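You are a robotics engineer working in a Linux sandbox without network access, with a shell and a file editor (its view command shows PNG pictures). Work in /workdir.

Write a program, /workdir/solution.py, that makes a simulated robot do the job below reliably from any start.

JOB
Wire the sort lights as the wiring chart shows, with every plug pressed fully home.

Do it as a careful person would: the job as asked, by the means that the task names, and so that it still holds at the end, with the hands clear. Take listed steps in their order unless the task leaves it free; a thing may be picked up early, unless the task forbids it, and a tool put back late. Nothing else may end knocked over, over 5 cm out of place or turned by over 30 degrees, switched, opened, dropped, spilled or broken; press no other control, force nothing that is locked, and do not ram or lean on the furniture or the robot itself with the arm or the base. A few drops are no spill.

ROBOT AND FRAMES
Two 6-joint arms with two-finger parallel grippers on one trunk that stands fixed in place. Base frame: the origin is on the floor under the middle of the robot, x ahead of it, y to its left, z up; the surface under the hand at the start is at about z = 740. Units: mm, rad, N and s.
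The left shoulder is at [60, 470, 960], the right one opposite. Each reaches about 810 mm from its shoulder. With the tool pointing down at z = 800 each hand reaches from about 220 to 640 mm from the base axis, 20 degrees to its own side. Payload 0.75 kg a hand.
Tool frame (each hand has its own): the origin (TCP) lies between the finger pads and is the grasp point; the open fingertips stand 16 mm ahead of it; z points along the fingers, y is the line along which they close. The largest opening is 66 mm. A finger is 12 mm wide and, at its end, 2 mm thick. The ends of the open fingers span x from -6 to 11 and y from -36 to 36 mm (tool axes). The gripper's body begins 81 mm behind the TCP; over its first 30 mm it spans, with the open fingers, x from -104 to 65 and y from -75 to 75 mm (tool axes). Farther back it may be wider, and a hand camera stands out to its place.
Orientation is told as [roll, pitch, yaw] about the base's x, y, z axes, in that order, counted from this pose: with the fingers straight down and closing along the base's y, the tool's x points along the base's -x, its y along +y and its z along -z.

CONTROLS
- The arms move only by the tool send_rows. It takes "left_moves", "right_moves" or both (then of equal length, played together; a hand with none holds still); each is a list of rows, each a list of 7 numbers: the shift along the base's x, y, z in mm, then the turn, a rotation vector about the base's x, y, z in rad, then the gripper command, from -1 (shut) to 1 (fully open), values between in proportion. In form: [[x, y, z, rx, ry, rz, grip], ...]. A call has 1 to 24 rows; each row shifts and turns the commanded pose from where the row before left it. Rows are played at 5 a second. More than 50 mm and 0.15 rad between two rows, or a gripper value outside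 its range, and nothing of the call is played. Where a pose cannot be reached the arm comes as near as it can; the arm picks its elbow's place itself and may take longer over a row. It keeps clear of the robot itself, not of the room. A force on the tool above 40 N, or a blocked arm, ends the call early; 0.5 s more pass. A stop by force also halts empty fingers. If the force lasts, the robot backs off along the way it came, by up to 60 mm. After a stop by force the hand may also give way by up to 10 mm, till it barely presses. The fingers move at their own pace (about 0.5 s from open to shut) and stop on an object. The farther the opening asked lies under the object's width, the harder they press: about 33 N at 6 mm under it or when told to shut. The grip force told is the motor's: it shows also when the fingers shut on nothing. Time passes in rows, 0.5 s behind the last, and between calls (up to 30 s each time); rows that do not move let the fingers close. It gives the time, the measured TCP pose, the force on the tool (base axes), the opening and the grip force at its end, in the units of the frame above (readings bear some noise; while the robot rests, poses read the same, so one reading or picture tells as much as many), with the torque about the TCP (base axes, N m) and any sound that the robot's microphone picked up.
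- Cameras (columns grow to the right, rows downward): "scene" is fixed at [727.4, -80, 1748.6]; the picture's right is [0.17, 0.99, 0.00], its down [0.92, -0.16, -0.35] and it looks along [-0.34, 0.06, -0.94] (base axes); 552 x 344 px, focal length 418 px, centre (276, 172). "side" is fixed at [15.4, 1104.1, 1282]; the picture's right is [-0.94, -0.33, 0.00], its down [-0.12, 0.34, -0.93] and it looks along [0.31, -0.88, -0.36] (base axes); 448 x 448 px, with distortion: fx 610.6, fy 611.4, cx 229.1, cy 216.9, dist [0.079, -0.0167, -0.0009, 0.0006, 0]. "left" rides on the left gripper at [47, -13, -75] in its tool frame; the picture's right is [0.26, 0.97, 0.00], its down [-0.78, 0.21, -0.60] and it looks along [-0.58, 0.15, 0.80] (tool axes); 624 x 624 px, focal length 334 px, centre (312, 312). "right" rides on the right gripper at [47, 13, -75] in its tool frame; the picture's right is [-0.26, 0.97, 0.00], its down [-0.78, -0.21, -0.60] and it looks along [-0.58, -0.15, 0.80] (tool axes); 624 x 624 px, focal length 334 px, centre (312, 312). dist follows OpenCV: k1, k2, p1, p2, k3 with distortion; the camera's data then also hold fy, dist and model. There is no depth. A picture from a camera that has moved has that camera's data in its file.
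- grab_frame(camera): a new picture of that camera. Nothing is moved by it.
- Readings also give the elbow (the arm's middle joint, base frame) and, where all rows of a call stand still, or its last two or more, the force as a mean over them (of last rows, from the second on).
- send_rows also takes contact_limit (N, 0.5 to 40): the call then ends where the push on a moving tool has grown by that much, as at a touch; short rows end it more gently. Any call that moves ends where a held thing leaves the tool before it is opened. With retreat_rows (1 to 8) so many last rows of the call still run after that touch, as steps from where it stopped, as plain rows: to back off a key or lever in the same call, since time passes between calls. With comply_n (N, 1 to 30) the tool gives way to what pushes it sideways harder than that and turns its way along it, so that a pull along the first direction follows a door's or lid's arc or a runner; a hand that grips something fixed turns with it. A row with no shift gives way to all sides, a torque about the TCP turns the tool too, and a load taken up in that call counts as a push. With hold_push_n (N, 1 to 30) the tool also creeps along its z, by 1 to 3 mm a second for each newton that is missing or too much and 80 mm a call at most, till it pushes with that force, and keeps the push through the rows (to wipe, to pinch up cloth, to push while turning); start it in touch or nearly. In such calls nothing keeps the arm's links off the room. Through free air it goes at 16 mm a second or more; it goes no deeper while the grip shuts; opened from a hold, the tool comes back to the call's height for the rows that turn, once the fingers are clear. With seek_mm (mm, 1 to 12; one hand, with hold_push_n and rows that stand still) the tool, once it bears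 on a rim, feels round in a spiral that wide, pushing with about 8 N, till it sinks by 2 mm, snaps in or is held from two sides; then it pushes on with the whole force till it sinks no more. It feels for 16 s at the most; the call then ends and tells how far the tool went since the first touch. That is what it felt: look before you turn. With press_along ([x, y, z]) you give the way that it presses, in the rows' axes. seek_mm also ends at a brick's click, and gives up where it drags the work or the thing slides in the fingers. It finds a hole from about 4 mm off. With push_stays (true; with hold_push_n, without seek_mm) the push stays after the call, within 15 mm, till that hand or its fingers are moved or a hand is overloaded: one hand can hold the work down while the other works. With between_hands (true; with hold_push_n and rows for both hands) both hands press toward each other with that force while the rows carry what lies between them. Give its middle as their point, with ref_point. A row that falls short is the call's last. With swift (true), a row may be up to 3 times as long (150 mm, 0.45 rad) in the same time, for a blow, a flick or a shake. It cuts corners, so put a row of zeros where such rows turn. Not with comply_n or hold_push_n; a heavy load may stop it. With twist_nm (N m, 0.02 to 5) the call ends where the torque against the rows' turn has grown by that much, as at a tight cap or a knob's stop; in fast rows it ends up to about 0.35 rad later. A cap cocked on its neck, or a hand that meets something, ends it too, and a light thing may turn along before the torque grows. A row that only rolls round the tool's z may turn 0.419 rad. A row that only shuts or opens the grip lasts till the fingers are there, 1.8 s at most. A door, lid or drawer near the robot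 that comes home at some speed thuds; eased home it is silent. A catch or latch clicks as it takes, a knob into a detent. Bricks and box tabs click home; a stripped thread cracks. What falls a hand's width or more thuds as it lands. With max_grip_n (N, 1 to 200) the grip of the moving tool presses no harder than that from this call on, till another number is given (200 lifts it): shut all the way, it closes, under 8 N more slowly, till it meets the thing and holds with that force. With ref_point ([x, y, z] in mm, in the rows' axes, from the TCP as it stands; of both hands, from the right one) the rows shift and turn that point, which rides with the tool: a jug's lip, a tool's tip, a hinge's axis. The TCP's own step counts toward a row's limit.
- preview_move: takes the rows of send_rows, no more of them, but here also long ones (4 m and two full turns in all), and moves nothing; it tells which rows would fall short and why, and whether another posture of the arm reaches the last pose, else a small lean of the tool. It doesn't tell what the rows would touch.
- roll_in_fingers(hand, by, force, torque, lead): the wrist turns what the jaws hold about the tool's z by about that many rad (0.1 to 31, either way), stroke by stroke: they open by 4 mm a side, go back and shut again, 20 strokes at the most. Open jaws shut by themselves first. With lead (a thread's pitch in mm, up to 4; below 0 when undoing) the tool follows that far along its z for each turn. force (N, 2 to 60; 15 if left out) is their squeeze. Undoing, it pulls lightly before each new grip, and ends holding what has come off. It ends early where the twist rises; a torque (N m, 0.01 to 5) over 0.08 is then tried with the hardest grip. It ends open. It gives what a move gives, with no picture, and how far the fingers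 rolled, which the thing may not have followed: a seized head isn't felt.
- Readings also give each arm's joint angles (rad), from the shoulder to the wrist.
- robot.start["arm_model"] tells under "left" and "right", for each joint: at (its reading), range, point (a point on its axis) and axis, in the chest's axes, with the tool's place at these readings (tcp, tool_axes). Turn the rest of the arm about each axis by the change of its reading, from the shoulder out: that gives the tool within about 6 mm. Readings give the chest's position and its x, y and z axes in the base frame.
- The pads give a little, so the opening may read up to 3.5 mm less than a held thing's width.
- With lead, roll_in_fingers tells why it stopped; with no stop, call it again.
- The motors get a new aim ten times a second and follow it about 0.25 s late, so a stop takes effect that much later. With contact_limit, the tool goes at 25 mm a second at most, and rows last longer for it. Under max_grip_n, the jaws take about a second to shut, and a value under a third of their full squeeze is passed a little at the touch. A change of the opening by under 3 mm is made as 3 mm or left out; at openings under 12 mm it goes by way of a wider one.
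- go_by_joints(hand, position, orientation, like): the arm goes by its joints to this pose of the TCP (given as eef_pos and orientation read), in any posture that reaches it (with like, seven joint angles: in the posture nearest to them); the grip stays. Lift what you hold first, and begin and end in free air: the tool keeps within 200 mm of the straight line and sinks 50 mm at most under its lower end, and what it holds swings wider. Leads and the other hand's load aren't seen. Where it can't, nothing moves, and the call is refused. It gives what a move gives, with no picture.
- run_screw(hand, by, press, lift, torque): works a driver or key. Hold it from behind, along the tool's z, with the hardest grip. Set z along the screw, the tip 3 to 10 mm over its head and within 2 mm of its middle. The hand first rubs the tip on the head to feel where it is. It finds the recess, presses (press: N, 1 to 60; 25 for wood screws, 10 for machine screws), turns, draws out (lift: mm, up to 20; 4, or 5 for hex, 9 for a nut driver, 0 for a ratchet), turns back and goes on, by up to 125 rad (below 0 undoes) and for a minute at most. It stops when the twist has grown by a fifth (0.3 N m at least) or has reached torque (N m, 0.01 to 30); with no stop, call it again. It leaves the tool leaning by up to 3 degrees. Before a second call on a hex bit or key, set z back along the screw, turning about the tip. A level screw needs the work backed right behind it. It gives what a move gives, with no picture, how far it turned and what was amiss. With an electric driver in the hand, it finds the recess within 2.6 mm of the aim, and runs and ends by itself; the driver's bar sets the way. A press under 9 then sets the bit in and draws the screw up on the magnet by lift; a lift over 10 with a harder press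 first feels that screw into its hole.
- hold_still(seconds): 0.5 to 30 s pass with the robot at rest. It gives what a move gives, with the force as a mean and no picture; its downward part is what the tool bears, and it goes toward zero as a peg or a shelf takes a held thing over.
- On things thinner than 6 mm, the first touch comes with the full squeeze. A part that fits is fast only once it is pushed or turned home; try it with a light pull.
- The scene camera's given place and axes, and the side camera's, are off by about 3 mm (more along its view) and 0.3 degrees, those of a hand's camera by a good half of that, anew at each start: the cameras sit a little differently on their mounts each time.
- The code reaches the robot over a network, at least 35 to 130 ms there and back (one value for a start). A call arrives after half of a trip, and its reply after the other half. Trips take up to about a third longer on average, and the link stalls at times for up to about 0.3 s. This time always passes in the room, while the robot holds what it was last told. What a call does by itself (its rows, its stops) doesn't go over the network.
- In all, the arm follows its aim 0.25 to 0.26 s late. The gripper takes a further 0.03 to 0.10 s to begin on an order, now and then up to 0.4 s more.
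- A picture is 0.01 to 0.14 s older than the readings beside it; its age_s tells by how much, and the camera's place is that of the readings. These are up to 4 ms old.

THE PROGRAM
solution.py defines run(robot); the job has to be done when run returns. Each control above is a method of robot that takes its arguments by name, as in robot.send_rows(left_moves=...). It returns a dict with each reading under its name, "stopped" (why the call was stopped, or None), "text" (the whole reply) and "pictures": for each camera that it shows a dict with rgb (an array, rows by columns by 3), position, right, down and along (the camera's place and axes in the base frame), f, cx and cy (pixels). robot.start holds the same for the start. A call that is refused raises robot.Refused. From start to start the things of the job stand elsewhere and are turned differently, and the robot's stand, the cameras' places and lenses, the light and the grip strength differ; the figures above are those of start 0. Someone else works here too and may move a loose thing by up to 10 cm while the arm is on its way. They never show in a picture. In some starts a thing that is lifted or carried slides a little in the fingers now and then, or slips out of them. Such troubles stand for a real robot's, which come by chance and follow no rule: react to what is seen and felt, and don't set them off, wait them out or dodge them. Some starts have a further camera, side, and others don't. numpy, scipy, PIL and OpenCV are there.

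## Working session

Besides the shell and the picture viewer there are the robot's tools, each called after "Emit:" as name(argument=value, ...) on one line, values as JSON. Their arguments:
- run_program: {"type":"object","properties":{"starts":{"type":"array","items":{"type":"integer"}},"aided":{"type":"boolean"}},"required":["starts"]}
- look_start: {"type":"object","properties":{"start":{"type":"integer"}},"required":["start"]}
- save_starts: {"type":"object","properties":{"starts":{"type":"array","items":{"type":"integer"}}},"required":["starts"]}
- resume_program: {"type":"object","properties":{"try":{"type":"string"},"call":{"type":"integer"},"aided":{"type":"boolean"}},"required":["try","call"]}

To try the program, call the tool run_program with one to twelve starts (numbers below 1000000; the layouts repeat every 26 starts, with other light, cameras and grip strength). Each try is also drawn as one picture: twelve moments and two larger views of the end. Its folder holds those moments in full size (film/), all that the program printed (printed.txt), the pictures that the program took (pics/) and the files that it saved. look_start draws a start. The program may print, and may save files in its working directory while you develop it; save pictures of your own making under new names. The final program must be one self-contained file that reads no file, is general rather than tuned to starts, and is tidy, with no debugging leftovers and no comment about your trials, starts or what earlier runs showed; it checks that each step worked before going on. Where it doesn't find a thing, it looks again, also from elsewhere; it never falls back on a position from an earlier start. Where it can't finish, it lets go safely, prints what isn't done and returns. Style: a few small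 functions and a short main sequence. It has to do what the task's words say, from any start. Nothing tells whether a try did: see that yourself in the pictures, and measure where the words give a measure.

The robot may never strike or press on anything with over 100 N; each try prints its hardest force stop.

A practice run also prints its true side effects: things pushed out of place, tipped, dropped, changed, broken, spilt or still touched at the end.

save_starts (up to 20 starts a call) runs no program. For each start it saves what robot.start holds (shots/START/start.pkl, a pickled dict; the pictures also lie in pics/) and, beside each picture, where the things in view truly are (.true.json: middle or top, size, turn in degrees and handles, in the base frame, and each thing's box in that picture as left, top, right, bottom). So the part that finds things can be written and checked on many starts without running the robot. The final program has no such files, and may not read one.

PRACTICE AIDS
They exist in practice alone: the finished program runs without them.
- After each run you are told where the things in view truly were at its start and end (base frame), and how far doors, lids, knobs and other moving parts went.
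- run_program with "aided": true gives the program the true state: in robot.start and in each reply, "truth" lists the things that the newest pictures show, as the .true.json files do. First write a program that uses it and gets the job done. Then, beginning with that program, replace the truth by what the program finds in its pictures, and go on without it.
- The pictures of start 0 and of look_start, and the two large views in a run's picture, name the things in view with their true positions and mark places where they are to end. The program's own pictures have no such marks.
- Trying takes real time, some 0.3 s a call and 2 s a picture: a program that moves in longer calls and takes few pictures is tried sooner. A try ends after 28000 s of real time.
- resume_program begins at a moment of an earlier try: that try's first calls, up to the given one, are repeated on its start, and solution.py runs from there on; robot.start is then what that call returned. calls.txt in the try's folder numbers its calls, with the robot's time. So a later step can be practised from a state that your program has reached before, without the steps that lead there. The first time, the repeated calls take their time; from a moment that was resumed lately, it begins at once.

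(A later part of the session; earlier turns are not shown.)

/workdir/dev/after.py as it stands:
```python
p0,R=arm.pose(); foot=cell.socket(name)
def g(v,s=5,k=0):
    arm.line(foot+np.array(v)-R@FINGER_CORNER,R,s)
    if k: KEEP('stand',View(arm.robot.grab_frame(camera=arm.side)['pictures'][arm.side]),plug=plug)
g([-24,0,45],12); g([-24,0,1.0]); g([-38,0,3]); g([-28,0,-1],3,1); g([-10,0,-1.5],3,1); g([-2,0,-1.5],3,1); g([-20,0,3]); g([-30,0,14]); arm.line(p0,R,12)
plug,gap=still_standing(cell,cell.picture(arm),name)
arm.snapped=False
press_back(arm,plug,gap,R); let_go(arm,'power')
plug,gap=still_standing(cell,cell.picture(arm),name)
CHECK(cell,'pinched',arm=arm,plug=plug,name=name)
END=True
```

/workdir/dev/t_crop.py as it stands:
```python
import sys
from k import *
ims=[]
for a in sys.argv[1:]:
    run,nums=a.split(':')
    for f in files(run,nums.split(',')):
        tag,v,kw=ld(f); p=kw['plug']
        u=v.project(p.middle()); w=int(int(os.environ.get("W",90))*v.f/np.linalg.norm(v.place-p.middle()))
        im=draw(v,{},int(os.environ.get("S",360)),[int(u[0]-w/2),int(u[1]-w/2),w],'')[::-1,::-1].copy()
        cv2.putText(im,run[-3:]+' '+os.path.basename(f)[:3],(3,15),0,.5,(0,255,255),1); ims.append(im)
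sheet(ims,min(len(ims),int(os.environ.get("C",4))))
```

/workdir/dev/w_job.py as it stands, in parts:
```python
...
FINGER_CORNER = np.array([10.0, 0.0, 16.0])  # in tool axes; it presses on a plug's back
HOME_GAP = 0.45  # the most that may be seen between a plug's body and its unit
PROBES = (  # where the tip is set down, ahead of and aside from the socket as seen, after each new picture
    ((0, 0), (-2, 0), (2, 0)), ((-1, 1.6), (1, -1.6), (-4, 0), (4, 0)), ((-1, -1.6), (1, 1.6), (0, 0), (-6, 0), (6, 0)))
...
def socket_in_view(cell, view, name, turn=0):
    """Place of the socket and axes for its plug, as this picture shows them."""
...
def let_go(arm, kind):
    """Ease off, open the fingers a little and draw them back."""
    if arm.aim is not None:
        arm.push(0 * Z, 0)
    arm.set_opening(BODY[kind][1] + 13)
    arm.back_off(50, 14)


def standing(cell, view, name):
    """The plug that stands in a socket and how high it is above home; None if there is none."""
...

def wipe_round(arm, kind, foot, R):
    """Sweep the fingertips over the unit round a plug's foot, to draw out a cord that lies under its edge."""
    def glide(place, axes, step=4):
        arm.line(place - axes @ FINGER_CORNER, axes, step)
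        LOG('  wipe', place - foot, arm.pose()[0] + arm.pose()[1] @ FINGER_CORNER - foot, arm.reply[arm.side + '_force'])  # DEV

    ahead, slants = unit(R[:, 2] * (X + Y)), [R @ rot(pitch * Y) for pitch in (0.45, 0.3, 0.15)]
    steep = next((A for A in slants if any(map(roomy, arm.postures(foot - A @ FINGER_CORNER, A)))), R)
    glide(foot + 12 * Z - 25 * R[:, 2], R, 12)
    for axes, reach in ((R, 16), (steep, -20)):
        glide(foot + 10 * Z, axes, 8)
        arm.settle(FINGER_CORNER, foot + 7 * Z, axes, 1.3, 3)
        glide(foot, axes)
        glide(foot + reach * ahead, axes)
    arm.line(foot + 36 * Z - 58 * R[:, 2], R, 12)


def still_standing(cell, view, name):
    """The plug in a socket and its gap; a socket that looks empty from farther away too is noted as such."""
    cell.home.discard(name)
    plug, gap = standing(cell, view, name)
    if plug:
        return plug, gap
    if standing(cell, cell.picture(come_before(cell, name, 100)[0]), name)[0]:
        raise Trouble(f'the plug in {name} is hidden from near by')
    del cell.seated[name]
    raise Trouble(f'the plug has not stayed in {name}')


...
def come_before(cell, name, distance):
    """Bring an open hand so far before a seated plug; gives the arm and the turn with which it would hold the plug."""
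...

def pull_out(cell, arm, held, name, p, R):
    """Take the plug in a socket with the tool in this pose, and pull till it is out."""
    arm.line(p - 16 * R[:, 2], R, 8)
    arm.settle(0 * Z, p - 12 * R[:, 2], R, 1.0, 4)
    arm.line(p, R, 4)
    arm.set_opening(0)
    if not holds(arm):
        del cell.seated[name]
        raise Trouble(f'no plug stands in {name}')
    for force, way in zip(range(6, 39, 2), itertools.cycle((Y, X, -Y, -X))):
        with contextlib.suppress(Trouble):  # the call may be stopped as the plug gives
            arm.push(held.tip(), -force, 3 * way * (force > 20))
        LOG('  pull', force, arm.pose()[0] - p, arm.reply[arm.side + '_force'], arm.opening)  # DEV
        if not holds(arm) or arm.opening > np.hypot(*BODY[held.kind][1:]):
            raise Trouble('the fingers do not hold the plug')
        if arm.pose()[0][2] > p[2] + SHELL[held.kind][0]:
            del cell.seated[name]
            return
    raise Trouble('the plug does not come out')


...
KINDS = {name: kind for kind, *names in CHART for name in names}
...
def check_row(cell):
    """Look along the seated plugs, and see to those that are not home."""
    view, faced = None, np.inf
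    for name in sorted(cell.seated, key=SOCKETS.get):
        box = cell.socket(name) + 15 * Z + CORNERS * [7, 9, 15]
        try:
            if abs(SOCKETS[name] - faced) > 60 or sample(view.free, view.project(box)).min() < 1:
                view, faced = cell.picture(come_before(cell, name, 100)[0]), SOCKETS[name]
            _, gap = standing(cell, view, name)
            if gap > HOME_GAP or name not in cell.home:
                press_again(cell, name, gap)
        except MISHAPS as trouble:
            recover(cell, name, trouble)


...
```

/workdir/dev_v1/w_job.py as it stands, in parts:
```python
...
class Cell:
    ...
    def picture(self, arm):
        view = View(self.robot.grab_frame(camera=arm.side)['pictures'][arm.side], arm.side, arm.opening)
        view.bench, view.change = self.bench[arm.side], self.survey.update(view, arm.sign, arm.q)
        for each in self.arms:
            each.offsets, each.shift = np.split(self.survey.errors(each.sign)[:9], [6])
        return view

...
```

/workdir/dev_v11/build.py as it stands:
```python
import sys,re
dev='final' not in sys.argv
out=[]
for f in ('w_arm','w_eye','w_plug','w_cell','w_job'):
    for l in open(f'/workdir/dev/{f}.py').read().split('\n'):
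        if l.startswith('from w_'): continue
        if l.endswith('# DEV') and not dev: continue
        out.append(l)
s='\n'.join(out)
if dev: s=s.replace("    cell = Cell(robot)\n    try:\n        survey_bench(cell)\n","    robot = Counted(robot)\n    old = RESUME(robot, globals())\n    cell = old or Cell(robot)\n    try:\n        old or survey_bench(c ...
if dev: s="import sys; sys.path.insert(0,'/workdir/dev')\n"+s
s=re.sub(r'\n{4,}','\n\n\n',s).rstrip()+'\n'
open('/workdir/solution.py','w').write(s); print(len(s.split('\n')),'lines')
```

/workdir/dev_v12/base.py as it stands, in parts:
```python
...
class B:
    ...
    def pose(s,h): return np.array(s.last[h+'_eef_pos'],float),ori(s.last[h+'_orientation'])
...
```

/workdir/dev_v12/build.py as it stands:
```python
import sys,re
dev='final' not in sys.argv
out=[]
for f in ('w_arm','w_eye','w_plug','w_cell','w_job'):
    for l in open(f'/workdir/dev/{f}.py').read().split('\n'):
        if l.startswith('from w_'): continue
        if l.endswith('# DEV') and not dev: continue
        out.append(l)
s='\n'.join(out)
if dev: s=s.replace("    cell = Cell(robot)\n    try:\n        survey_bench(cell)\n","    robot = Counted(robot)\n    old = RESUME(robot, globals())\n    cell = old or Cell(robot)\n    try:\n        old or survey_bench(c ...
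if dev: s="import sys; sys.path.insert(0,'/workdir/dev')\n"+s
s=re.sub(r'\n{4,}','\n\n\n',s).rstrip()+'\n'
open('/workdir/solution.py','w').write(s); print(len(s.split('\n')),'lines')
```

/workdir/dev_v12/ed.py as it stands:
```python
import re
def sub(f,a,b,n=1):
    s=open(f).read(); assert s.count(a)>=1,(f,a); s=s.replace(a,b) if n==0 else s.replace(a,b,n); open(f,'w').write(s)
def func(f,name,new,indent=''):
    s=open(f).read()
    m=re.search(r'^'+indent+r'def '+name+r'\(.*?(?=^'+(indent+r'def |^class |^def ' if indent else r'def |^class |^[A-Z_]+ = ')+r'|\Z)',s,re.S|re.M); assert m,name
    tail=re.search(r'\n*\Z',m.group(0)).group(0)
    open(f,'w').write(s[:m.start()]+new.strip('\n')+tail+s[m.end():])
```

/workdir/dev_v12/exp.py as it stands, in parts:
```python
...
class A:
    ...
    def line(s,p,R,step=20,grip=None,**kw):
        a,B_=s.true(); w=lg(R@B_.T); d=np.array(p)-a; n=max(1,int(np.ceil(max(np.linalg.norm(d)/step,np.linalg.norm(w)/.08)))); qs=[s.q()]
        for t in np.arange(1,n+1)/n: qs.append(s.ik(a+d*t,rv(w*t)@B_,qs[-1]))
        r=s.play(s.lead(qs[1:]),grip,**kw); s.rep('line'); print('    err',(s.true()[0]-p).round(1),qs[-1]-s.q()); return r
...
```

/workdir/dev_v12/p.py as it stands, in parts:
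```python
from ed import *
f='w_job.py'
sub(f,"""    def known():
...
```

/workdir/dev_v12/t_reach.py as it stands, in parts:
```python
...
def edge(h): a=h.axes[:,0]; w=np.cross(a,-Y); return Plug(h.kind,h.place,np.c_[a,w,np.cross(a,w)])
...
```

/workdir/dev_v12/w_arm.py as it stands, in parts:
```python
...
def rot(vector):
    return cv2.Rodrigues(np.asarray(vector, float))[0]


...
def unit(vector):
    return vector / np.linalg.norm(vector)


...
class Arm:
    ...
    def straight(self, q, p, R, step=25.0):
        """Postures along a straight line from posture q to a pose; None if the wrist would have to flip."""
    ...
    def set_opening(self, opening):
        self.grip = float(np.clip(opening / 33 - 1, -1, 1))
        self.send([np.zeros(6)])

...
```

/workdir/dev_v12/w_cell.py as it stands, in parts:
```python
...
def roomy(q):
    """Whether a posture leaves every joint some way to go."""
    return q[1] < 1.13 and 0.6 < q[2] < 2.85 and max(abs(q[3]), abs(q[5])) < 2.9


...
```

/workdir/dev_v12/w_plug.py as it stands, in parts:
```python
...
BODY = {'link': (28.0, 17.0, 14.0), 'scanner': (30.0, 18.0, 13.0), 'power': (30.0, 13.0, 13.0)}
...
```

View /workdir/dev/a.png

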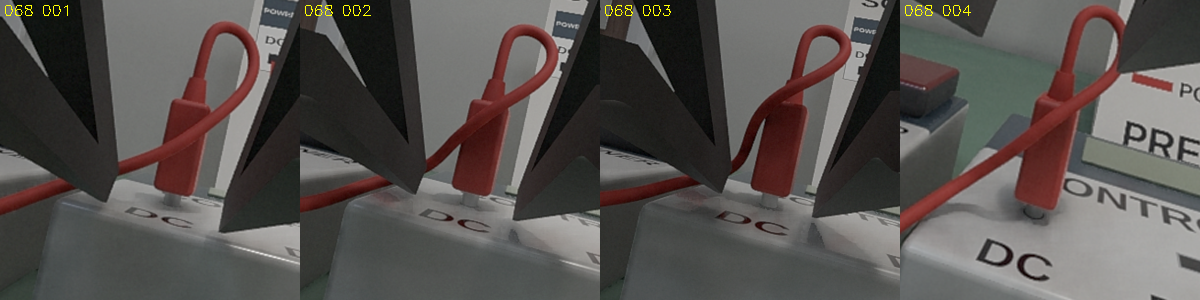

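```bash
cd /workdir/dev && PYTHONPATH=. python3 - <<'E'
from ed import *
s=open('w_job.py').read()
a=s.index('def wipe_round'); b=s.index('def still_standing')
open('w_job.py','w').write(s[:a]+s[b:])
sub('w_job.py','''def pull_out(cell, arm, held, name, p, R):''','''def wipe(arm, start, end, R):
    """Set the fingertips down on a unit at one place, and let them glide to another."""
    for place, step in ((start + 20 * Z, 10), (start, 4), (end, 4)):
        arm.line(place - R @ FINGER_CORNER, R, step)
        LOG('  wipe', arm.pose()[0] + arm.pose()[1] @ FINGER_CORNER - place, arm.reply[arm.side + '_force'], np.degrees(np.arccos(-R[2, 2])), arm.q)  # DEV


def clear_foot(cell, name):
    """If a plug shows a gap from near by too, wipe to and fro beside it, to draw out a cord that lies under its edge."""
    def easy(axes):
        path = arm.straight(arm.q, foot + 6 * ahead - axes @ FINGER_CORNER, axes)
        return path and all(roomy(q) and abs(q[4]) > 0.25 for q in path)

    arm, _ = come_before(cell, name, 50)
    view, R = cell.picture(arm), arm.pose()[1]
    foot, ahead = socket_in_view(cell, view, name)[0], unit(R[:, 2] * (X + Y))
    if still_standing(cell, view, name)[1] < PINCH_GAP:
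        return
    LOG('WIPE', name)  # DEV
    steep = next(filter(easy, (R @ rot(pitch * Y) for pitch in (0.45, 0.3, 0.15))), R)
    try:
        arm.set_opening(BODY[KINDS[name]][1] + 8)
        wipe(arm, foot - 6 * ahead, foot + 16 * ahead, R)
        wipe(arm, foot + 6 * ahead, foot - 20 * ahead, steep)
    except Trouble as trouble:
        print(f'wiping beside {name}: {trouble}')
    let_go(arm, KINDS[name])


def pull_out(cell, arm, held, name, p, R):''')
sub('w_job.py','''            if gap > HOME_GAP or name not in cell.home:
''','''            if gap > PINCH_GAP:
                clear_foot(cell, name)
            if gap > HOME_GAP or name not in cell.home:
''')
sub('w_job.py','''PROBES = (''','''PINCH_GAP = 0.7  # from this gap on, a cord may lie between them
PINCH_GAP = -1 if __import__('os').path.exists('/workdir/dev/always') else PINCH_GAP  # DEV
PROBES = (''')
E
rm -f after.py; cd ..; python3 dev/build.py; grep -n "CHECK\|REFUSED\|CARRY\|SEATED" runs/058_start245/log.txt | cut -c1-60 | tail -32; grep -c REFUSED runs/058_start245/log.txt
```

```text
1921 lines
649:CHECK 473 step 559.00
670:CARRY CONTROLLER OUT 0 None 
673:REFUSED left [0.57 0.30 2.00 0.48 0.42 0.65] [0.63 0.28 
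676:CHECK 489 hover 579.10
692:CHECK 501 back 589.40
710:SEATED CONTROLLER OUT 604.00
711:CHECK 517 step 604.00
735:CARRY CONTROLLER DATA 0 [265.5 281.3 740.0] 
749:CHECK 543 hover 645.90
768:CHECK 557 back 657.60
787:CHECK 575 back 673.60
804:SEATED CONTROLLER DATA 688.40
805:CHECK 591 step 688.40
826:CARRY SCANNER DATA 0 None 
831:CHECK 606 hover 708.10
848:CHECK 618 back 718.00
864:SEATED SCANNER DATA 731.50
865:CHECK 633 step 731.50
889:CARRY CONTROLLER DC 0 [265.7 411.9 740.0] 
902:REFUSED left [0.08 -0.79 2.82 0.36 0.20 -0.24] [0.42 -0.
905:CHECK 662 hover 775.00
926:CHECK 680 back 789.80
945:SEATED CONTROLLER DC 805.00
946:CHECK 697 step 805.00
969:CARRY POWER DC 0 None 
973:CHECK 713 hover 823.40
997:CHECK 734 back 840.70
1016:SEATED POWER DC 856.00
1017:CHECK 751 final 856.00
1070:REFUSED left [0.91 0.23 2.31 -1.80 0.70 2.46] [0.62 0.0
1089:CHECK 779 back 886.70
1106:CHECK 795 back 901.40
4
```

```bash
cd /workdir; head -805 runs/058_start245/log.txt | grep -c REFUSED; grep -n " 688\.[0-9] s" runs/058_start245/calls.txt; echo "058_start245 591" > dev/resume.txt
```

```text
2
588:588 688.4 s send_rows
589:589 688.5 s grab_frame
```

Emit:
resume_program(try="058_start245", call=589)

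```text
start 245: the program ran to its end; ended at 1960 s after 1094 calls; force stops 0; side effects: none; picture: runs/069_start245/film.png
truly, at the start (base frame, mm): power lead middle [270.0, 388.0, 743.0]; power plug middle [372.0, 415.0, 746.0], turned -90.0 degrees; power plug middle [372.0, 363.0, 746.0], turned -90.0 degrees; scanner lead middle [299.0, 142.0, 745.0]; scanner plug middle [405.0, 136.0, 746.0], turned -107.0 degrees; scanner plug middle [388.0, 86.0, 746.0], turned -106.0 degrees; link lead middle [263.0, 481.0, 743.0]; link plug middle [368.0, 504.0, 747.0], turned -91.0 degrees; link plug middle [367.0, 452.0, 747.0], turned -91.0 degrees; link lead middle [293.0, 191.0, 743.0]; link plug middle [374.0, 261.0, 747.0], turned -63.0 degrees; link plug middle [398.0, 215.0, 747.0], turned -63.0 degrees; link lead middle [265.0, 57.0, 743.0]; link plug middle [370.0, 36.0, 747.0], turned -115.0 degrees; link plug middle [348.0, -11.0, 747.0], turned -115.0 degrees; link lead middle [286.0, -71.0, 743.0]
truly, at the end (base frame, mm): power lead middle [532.0, 428.0, 849.0]; power plug middle [505.0, 520.0, 796.0], turned 88.0 degrees; power plug middle [505.0, 342.0, 796.0], turned 92.0 degrees; scanner lead middle [516.0, 318.0, 830.0]; scanner plug middle [505.0, 292.0, 797.0], turned 91.0 degrees; scanner plug middle [506.0, 429.0, 797.0], turned -90.0 degrees; link lead middle [522.0, 242.0, 820.0]; link plug middle [505.0, 172.0, 794.0], turned 90.0 degrees; link plug middle [505.0, 242.0, 794.0], turned 90.0 degrees; link lead middle [478.0, 70.0, 804.0]; link plug middle [505.0, 128.0, 794.0], turned 89.0 degrees; link plug middle [505.0, 74.0, 794.0], turned 90.0 degrees; link lead middle [442.0, -3.0, 838.0]; link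 plug middle [505.0, -24.0, 794.0], turned -90.0 degrees; link plug middle [505.0, 29.0, 794.0], turned -90.0 degrees; link lead middle [488.0, -123.0, 810.0]
D IN: the plug has not stayed in D IN
C IN: the plug has not stayed in C IN
CONTROLLER OUT: the plug has not stayed in CONTROLLER OUT
B OUT - C IN: the other end of the lead in B OUT is not found
B OUT - C IN: stopped (left hand): the arm was blocked; the commanded pose is now the measured one
C OUT - D IN: the other end of the lead in C OUT is not found
C OUT - D IN: the plug sits badly in the fingers
C OUT: the plug has not stayed in C OUT
C OUT - D IN: the plug does not find the socket C OUT
C OUT - D IN: the other end of the lead in C OUT is not found
pressing in D IN: stopped in row 1 (right hand): the held thing left the tool; the commanded pose is now the measured one
CONTROLLER OUT - A IN: the other end of the lead in A IN is not found
A OUT: the plug has not stayed in A OUT
A OUT - B IN: the other end of the lead in B IN is not found
All leads are wired and their plugs are home.
```

```bash
cd /workdir && grep "CHECK\|standing CONTROLLER DC\|WIPE\|wipe\|AGAIN" runs/069_start245/log.txt | cut -c1-200; cd dev; rm a.png; n=$(grep -B1 "standing CONTROLLER DC" ../runs/069_start245/log.txt | grep KEEP | cut -d' ' -f2 | paste -sd,); C=5 S=300 W=100 python3 t_crop.py 069:$n
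```

```text
CHECK 591 step 688.40
CHECK 606 hover 705.20
CHECK 619 back 715.90
CHECK 635 step 730.50
CHECK 662 hover 773.90
standing CONTROLLER DC 0.75 1.00 [-0.13 -0.54 2.86] [-3.10 -1.29 0.10]
CHECK 674 back 784.10
standing CONTROLLER DC 0.65 1.00 [-0.38 -0.22 -1.12] [-1.79 -1.23 -0.25]
CHECK 690 step 798.60
CHECK 706 hover 817.60
CHECK 723 back 832.10
CHECK 740 final 847.40
standing CONTROLLER DC 0.68 1.00 [-0.31 0.14 -0.10] [-0.39 -0.61 0.12]
CHECK 783 step 890.70
CHECK 815 step 930.60
CHECK 844 step 974.10
CHECK 870 hover 1025.40
CHECK 884 back 1037.10
CHECK 901 step 1052.70
CHECK 915 hover 1074.10
CHECK 928 back 1085.30
CHECK 947 step 1102.70
CHECK 970 step 1129.80
CHECK 999 hover 1170.90
AGAIN C OUT
CHECK 1019 step 1204.10
CHECK 1039 hover 1239.70
CHECK 1164 step 1361.00
CHECK 1189 hover 1402.90
CHECK 1206 back 1416.70
CHECK 1223 step 1432.20
CHECK 1247 step 1458.50
CHECK 1276 hover 1502.90
CHECK 1288 back 1513.30
CHECK 1304 step 1529.00
CHECK 1323 hover 1555.00
CHECK 1335 back 1565.30
CHECK 1345 step 1575.70
CHECK 1369 step 1602.70
CHECK 1401 hover 1649.40
CHECK 1413 back 1659.60
CHECK 1429 step 1674.10
CHECK 1448 hover 1696.40
CHECK 1461 back 1707.60
CHECK 1477 final 1722.30
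AGAIN A IN
CHECK 1505 back 1752.00
standing CONTROLLER DC 0.68 1.00 [-0.29 0.42 -0.09] [-0.63 -0.53 0.24]
CHECK 1530 step 1776.70
CHECK 1554 step 1803.10
CHECK 1583 hover 1847.40
CHECK 1596 back 1858.20
CHECK 1612 step 1872.80
CHECK 1625 hover 1891.40
CHECK 1637 back 1901.50
CHECK 1654 final 1917.20
standing CONTROLLER DC 0.70 1.00 [-0.30 0.37 -0.16] [-0.62 -0.56 0.24]
```

View /workdir/dev/a.png

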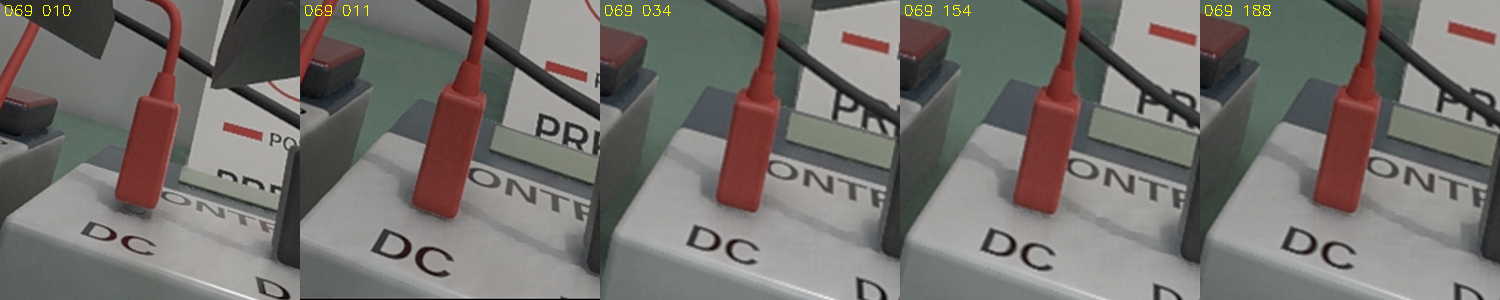

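```bash
cd /workdir && awk '/CHECK 740/,/CHECK 783/' runs/069_start245/log.txt | grep "KEEP\|standing\|TROUBLE" | paste -sd' ' | sed 's/KEEP/\nKEEP/g' | cut -c1-170; cd dev; rm a.png; python3 k.py -c 4 -s 440 069 19 21 26 30
```

```text
KEEP 17 stand standing BUZZER IN 0.50 1.00 [-0.10 -0.50 -0.19] [0.86 0.01 0.81] 
KEEP 18 stand standing D OUT 0.57 1.00 [-0.01 -0.62 -0.16] [2.68 0.10 -0.76] 
KEEP 19 stand standing D IN 0.27 0.25 [0.07 0.48 4.08] [1.05 0.62 0.29] 
KEEP 20 stand standing D IN 0.28 0.38 [0.1 -1.0 -5.8] [2.76 0.12 2.59] 
KEEP 21 stand standing D IN 0.17 0.25 [0.07 0.42 4.36] [0.64 0.17 -0.87] TROUBLE the plug has not stayed in D IN 
KEEP 22 stand standing C OUT 0.63 1.00 [0.21 -0.71 -0.51] [-0.034 0.049 0.286] 
KEEP 23 stand standing C IN 0.27 0.20 [-0.07 -0.36 4.60] [-0.34 -0.81 -0.22] 
KEEP 24 stand standing C IN 0.26 0.37 [-0.2 0.2 10.7] [-1.45 -0.54 -0.36] 
KEEP 25 stand standing C IN 0.31 0.36 [0.20 -0.42 0.22] [0.92 0.26 -0.05] TROUBLE the plug has not stayed in C IN 
KEEP 26 stand standing B OUT 0.60 1.00 [-0.41 0.56 -0.33] [0.57 -0.85 -0.39] 
KEEP 27 stand standing B IN 0.64 1.00 [-0.52 0.88 -0.26] [0.57 -0.88 0.30] 
KEEP 28 stand standing A OUT 0.33 0.63 [0.12 1.65 0.27] [0.83 0.26 0.59] 
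KEEP 29 stand standing A IN 0.68 1.00 [-0.31 0.48 -0.43] [-0.02 -0.38 0.04] 
KEEP 30 stand standing CONTROLLER OUT 0.38 0.25 [-0.12 0.90 0.53] [-1.83 -0.21 -1.40] 
KEEP 31 stand standing CONTROLLER OUT 0.31 0.25 [0.02 0.61 0.67] [-0.83 -0.77 -1.52] 
KEEP 32 stand standing CONTROLLER OUT 0.36 0.25 [-0.08 0.92 0.49] [-2.20 -0.10 -1.14] TROUBLE the plug has not stayed in CONTROLLER OUT 
KEEP 33 stand standing CONTROLLER DATA 0.72 1.00 [0.19 -0.46 -0.44] [0.09 0.57 0.47] 
KEEP 34 stand standing CONTROLLER DC 0.68 1.00 [-0.31 0.14 -0.10] [-0.39 -0.61 0.12] 
KEEP 35 stand standing SCANNER DATA 0.50 1.00 [0.16 -0.22 -1.04] [0.73 0.47 -1.85] 
KEEP 36 stand standing POWER DC 0.56 1.00 [-0.37 0.10 -0.07] [0.53 -0.91 -1.01]
```

View /workdir/dev/a.png

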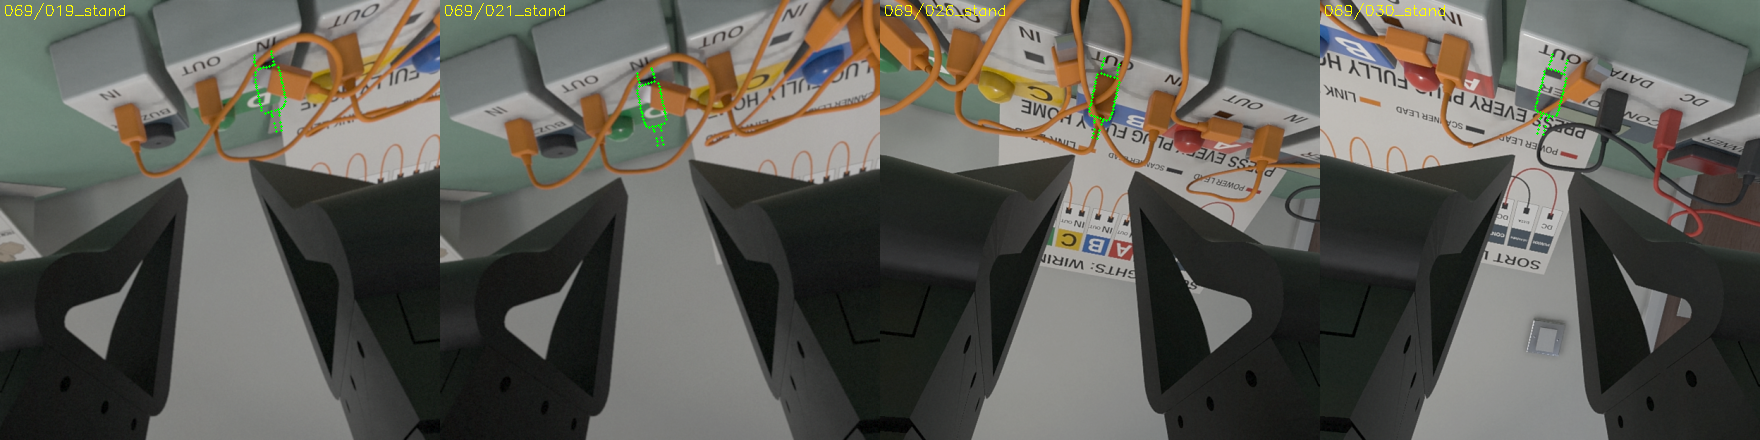

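```bash
cd /workdir/dev && python3 - <<'E'
import glob,re,numpy as np
S=[]
for f in sorted(glob.glob('/workdir/runs/0[45][78]*/log.txt')):
    t=open(f).read()
    if 'RESUMED' in t or ' final ' not in t: continue
    for m in re.finditer(r'standing ([A-Z ]+) ([\d.-]+) ([\d.-]+) \[(.*?)\]',t[t.index(' final '):]): S.append((float(m[2]),float(m[3]),m[1]))
S.sort(); print(len(S),S[:14]); print(sorted(S,key=lambda s:s[1])[:10])
E
```

```text
573 [(0.39, 1.0, 'SCANNER DATA'), (0.4, 1.0, 'CONTROLLER DC'), (0.43, 1.0, 'SCANNER DATA'), (0.43, 1.0, 'SCANNER DATA'), (0.46, 1.0, 'BUZZER IN'), (0.46, 1.0, 'CONTROLLER DC'), (0.46, 1.0, 'CONTROLLER DC'), (0.46, 1.0, 'CONTROLLER DC'), (0.47, 1.0, 'BUZZER IN'), (0.47, 1.0, 'SCANNER DATA'), (0.48, 1.0, 'BUZZER IN'), (0.48, 1.0, 'BUZZER IN'), (0.48, 1.0, 'POWER DC'), (0.49, 0.71, 'SCANNER DATA')]
[(0.58, 0.63, 'SCANNER DATA'), (0.55, 0.64, 'SCANNER DATA'), (0.56, 0.66, 'SCANNER DATA'), (0.59, 0.66, 'SCANNER DATA'), (0.5, 0.67, 'SCANNER DATA'), (0.49, 0.71, 'SCANNER DATA'), (0.57, 0.71, 'SCANNER DATA'), (0.54, 0.72, 'SCANNER DATA'), (0.52, 0.74, 'SCANNER DATA'), (0.6, 0.74, 'CONTROLLER DC')]
```

```bash
cd /workdir/dev && PYTHONPATH=. python3 - <<'E'
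from ed import *
sub('w_job.py','''            _, gap = standing(cell, view, name)
            if gap > PINCH_GAP:''','''            plug, gap = standing(cell, view, name)
            if gap > PINCH_GAP:''')
sub('w_job.py','if gap > HOME_GAP or name not in cell.home:','if gap > HOME_GAP or plug.score < 0.42 or name not in cell.home:')
sub('w_job.py','"""If a plug shows a gap from near by too, wipe to and fro beside it, to draw out a cord that lies under its edge."""','"""If a plug shows a gap from near by too, wipe to and fro beside it to draw out any cord under its edge."""')
E
touch always; cd ..; python3 dev/build.py
```

```text
1921 lines
```

Emit:
run_program(starts=[245,253,271,279])

```text
start 245: the program ran to its end; ended at 1968 s after 1795 calls; force stops 1, the hardest at 42 N; side effects: none; picture: runs/070_start245/film.png
truly, at the start (base frame, mm): power lead middle [270.0, 388.0, 743.0]; power plug middle [372.0, 415.0, 746.0], turned -90.0 degrees; power plug middle [372.0, 363.0, 746.0], turned -90.0 degrees; scanner lead middle [299.0, 142.0, 745.0]; scanner plug middle [405.0, 136.0, 746.0], turned -107.0 degrees; scanner plug middle [388.0, 86.0, 746.0], turned -106.0 degrees; link lead middle [263.0, 481.0, 743.0]; link plug middle [368.0, 504.0, 747.0], turned -91.0 degrees; link plug middle [367.0, 452.0, 747.0], turned -91.0 degrees; link lead middle [293.0, 191.0, 743.0]; link plug middle [374.0, 261.0, 747.0], turned -63.0 degrees; link plug middle [398.0, 215.0, 747.0], turned -63.0 degrees; link lead middle [265.0, 57.0, 743.0]; link plug middle [370.0, 36.0, 747.0], turned -115.0 degrees; link plug middle [348.0, -11.0, 747.0], turned -115.0 degrees; link lead middle [286.0, -71.0, 743.0]
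truly, at the end (base frame, mm): power lead middle [502.0, 402.0, 820.0]; power plug middle [505.0, 520.0, 796.0], turned 178.0 degrees; power plug middle [505.0, 342.0, 796.0], turned 91.0 degrees; scanner lead middle [492.0, 337.0, 804.0]; scanner plug middle [505.0, 292.0, 797.0], turned 90.0 degrees; scanner plug middle [505.0, 430.0, 797.0], turned -90.0 degrees; link lead middle [551.0, 220.0, 875.0]; link plug middle [505.0, 172.0, 794.0], turned 90.0 degrees; link plug middle [505.0, 242.0, 794.0], turned 91.0 degrees; link lead middle [490.0, 58.0, 811.0]; link plug middle [505.0, 128.0, 794.0], turned 90.0 degrees; link plug middle [505.0, 74.0, 794.0], turned 90.0 degrees; link lead middle [486.0, -2.0, 831.0]; link plug middle [505.0, 31.0, 794.0], turned 90.0 degrees; link plug middle [505.0, -24.0, 794.0], turned -91.0 degrees; link lead middle [488.0, -64.0, 807.0]
SCANNER DATA - CONTROLLER DATA: this hand cannot bring the plug to its socket as it holds it
SCANNER DATA - CONTROLLER DATA: the arm has not arrived
pressing in C IN: stopped in row 1 (right hand): the held thing left the tool; the commanded pose is now the measured one
wiping beside B OUT: the arm has not arrived
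B OUT: stopped in row 2 (left hand): the held thing left the tool; the commanded pose is now the measured one
pressing in CONTROLLER DC: stopped in row 1 (left hand): the held thing left the tool; the commanded pose is now the measured one
wiping beside SCANNER DATA: stopped in row 6 (left hand): the force on the tool passed its limit at 42 N (the readings are from after the stop); the commanded pose is now the measured one
pressing in B OUT: stopped in row 1 (left hand): the held thing left the tool; the commanded pose is now the measured one
pressing in B IN: stopped in row 1 (left hand): the held thing left the tool; the commanded pose is now the measured one
wiping beside SCANNER DATA: the arm has not arrived
All leads are wired and their plugs are home.

start 253: the program ran to its end; ended at 1407 s after 1258 calls; force stops 0; side effects: none; picture: runs/070_start253/film.png
truly, at the start (base frame, mm): power lead middle [356.0, 210.0, 743.0]; power plug middle [440.0, 275.0, 746.0], turned -66.0 degrees; power plug middle [461.0, 227.0, 746.0], turned -66.0 degrees; scanner lead middle [372.0, 35.0, 744.0]; scanner plug middle [473.0, 62.0, 746.0], turned -88.0 degrees; scanner plug middle [475.0, 11.0, 746.0], turned -91.0 degrees; link lead middle [329.0, 368.0, 743.0]; link plug middle [436.0, 380.0, 747.0], turned -97.0 degrees; link plug middle [430.0, 329.0, 747.0], turned -97.0 degrees; link lead middle [347.0, 101.0, 745.0]; link plug middle [429.0, 177.0, 747.0], turned -60.0 degrees; link plug middle [445.0, 130.0, 747.0], turned -58.0 degrees; link lead middle [373.0, -76.0, 743.0]; link plug middle [480.0, -71.0, 747.0], turned -101.0 degrees; link plug middle [470.0, -122.0, 747.0], turned -101.0 degrees; link lead middle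 [292.0, -237.0, 743.0]
truly, at the end (base frame, mm): power lead middle [545.0, 316.0, 803.0]; power plug middle [555.0, 242.0, 796.0], turned 91.0 degrees; power plug middle [555.0, 420.0, 796.0], turned 1.0 degrees; scanner lead middle [581.0, 264.0, 864.0]; scanner plug middle [555.0, 193.0, 797.0], turned 90.0 degrees; scanner plug middle [555.0, 330.0, 797.0], turned -90.0 degrees; link lead middle [539.0, 65.0, 807.0]; link plug middle [555.0, 142.0, 794.0], turned 89.0 degrees; link plug middle [555.0, 72.0, 794.0], turned 89.0 degrees; link lead middle [539.0, -27.0, 882.0]; link plug middle [555.0, 28.0, 794.0], turned 89.0 degrees; link plug middle [555.0, -26.0, 794.0], turned -89.0 degrees; link lead middle [588.0, -51.0, 848.0]; link plug middle [555.0, -70.0, 794.0], turned 90.0 degrees; link plug middle [555.0, -124.0, 794.0], turned 90.0 degrees; link lead middle [609.0, -201.0, 830.0]
CONTROLLER OUT - A IN: this hand cannot bring the plug to its socket as it holds it
All leads are wired and their plugs are home.

start 271: the program ran to its end; ended at 1413 s after 1281 calls; force stops 0; side effects: none; picture: runs/070_start271/film.png
truly, at the start (base frame, mm): power lead middle [270.0, 389.0, 743.0]; power plug middle [372.0, 415.0, 746.0], turned -90.0 degrees; power plug middle [372.0, 363.0, 746.0], turned -90.0 degrees; scanner lead middle [299.0, 142.0, 745.0]; scanner plug middle [405.0, 136.0, 746.0], turned -107.0 degrees; scanner plug middle [388.0, 86.0, 746.0], turned -106.0 degrees; link lead middle [263.0, 481.0, 743.0]; link plug middle [368.0, 504.0, 747.0], turned -91.0 degrees; link plug middle [366.0, 452.0, 747.0], turned -91.0 degrees; link lead middle [293.0, 191.0, 743.0]; link plug middle [374.0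, 261.0, 747.0], turned -63.0 degrees; link plug middle [398.0, 215.0, 747.0], turned -63.0 degrees; link lead middle [264.0, 57.0, 743.0]; link plug middle [370.0, 36.0, 747.0], turned -115.0 degrees; link plug middle [348.0, -11.0, 747.0], turned -115.0 degrees; link lead middle [286.0, -71.0, 743.0]
truly, at the end (base frame, mm): power lead middle [499.0, 403.0, 814.0]; power plug middle [505.0, 520.0, 796.0], turned 177.0 degrees; power plug middle [505.0, 342.0, 796.0], turned 87.0 degrees; scanner lead middle [523.0, 358.0, 873.0]; scanner plug middle [505.0, 292.0, 797.0], turned 89.0 degrees; scanner plug middle [505.0, 430.0, 797.0], turned -90.0 degrees; link lead middle [553.0, 220.0, 873.0]; link plug middle [505.0, 172.0, 794.0], turned 91.0 degrees; link plug middle [505.0, 242.0, 794.0], turned 90.0 degrees; link lead middle [495.0, 53.0, 820.0]; link plug middle [505.0, 128.0, 794.0], turned 90.0 degrees; link plug middle [505.0, 74.0, 794.0], turned 90.0 degrees; link lead middle [467.0, -21.0, 809.0]; link plug middle [505.0, 30.0, 794.0], turned 89.0 degrees; link plug middle [505.0, -24.0, 794.0], turned -90.0 degrees; link lead middle [487.0, -58.0, 804.0]
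A OUT - B IN: this hand cannot bring the plug to its socket as it holds it
wiping beside C OUT: the arm has not arrived
All leads are wired and their plugs are home.

start 279: the program ran to its end; ended at 1437 s after 1319 calls; force stops 0; side effects: none; picture: runs/070_start279/film.png
truly, at the start (base frame, mm): power lead middle [356.0, 210.0, 743.0]; power plug middle [440.0, 275.0, 746.0], turned -66.0 degrees; power plug middle [461.0, 227.0, 746.0], turned -66.0 degrees; scanner lead middle [372.0, 35.0, 744.0]; scanner plug middle [473.0, 62.0, 746.0], turned -88.0 degrees; scanner plug middle [475.0, 10.0, 746.0], turned -91.0 degrees; link lead middle [330.0, 368.0, 743.0]; link plug middle [436.0, 380.0, 747.0], turned -97.0 degrees; link plug middle [430.0, 329.0, 747.0], turned -97.0 degrees; link lead middle [347.0, 101.0, 745.0]; link plug middle [429.0, 177.0, 747.0], turned -60.0 degrees; link plug middle [445.0, 130.0, 747.0], turned -58.0 degrees; link lead middle [373.0, -76.0, 743.0]; link plug middle [480.0, -71.0, 747.0], turned -101.0 degrees; link plug middle [470.0, -122.0, 747.0], turned -101.0 degrees; link lead middle [292.0, -237.0, 743.0]
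truly, at the end (base frame, mm): power lead middle [548.0, 313.0, 805.0]; power plug middle [555.0, 242.0, 796.0], turned 92.0 degrees; power plug middle [555.0, 420.0, 796.0], turned 0.0 degrees; scanner lead middle [582.0, 263.0, 864.0]; scanner plug middle [555.0, 192.0, 797.0], turned 89.0 degrees; scanner plug middle [555.0, 330.0, 797.0], turned -90.0 degrees; link lead middle [543.0, 67.0, 810.0]; link plug middle [555.0, 142.0, 794.0], turned 90.0 degrees; link plug middle [555.0, 72.0, 794.0], turned 90.0 degrees; link lead middle [540.0, -27.0, 882.0]; link plug middle [555.0, 28.0, 794.0], turned 89.0 degrees; link plug middle [555.0, -26.0, 794.0], turned -89.0 degrees; link lead middle [549.0, -51.0, 808.0]; link plug middle [555.0, -70.0, 794.0], turned 90.0 degrees; link plug middle [555.0, -124.0, 794.0], turned 90.0 degrees; link lead middle [569.0, -140.0, 848.0]
CONTROLLER OUT - A IN: this hand cannot bring the plug to its socket as it holds it
pressing in B OUT: stopped in row 1 (right hand): the held thing left the tool; the commanded pose is now the measured one
All leads are wired and their plugs are home.
```

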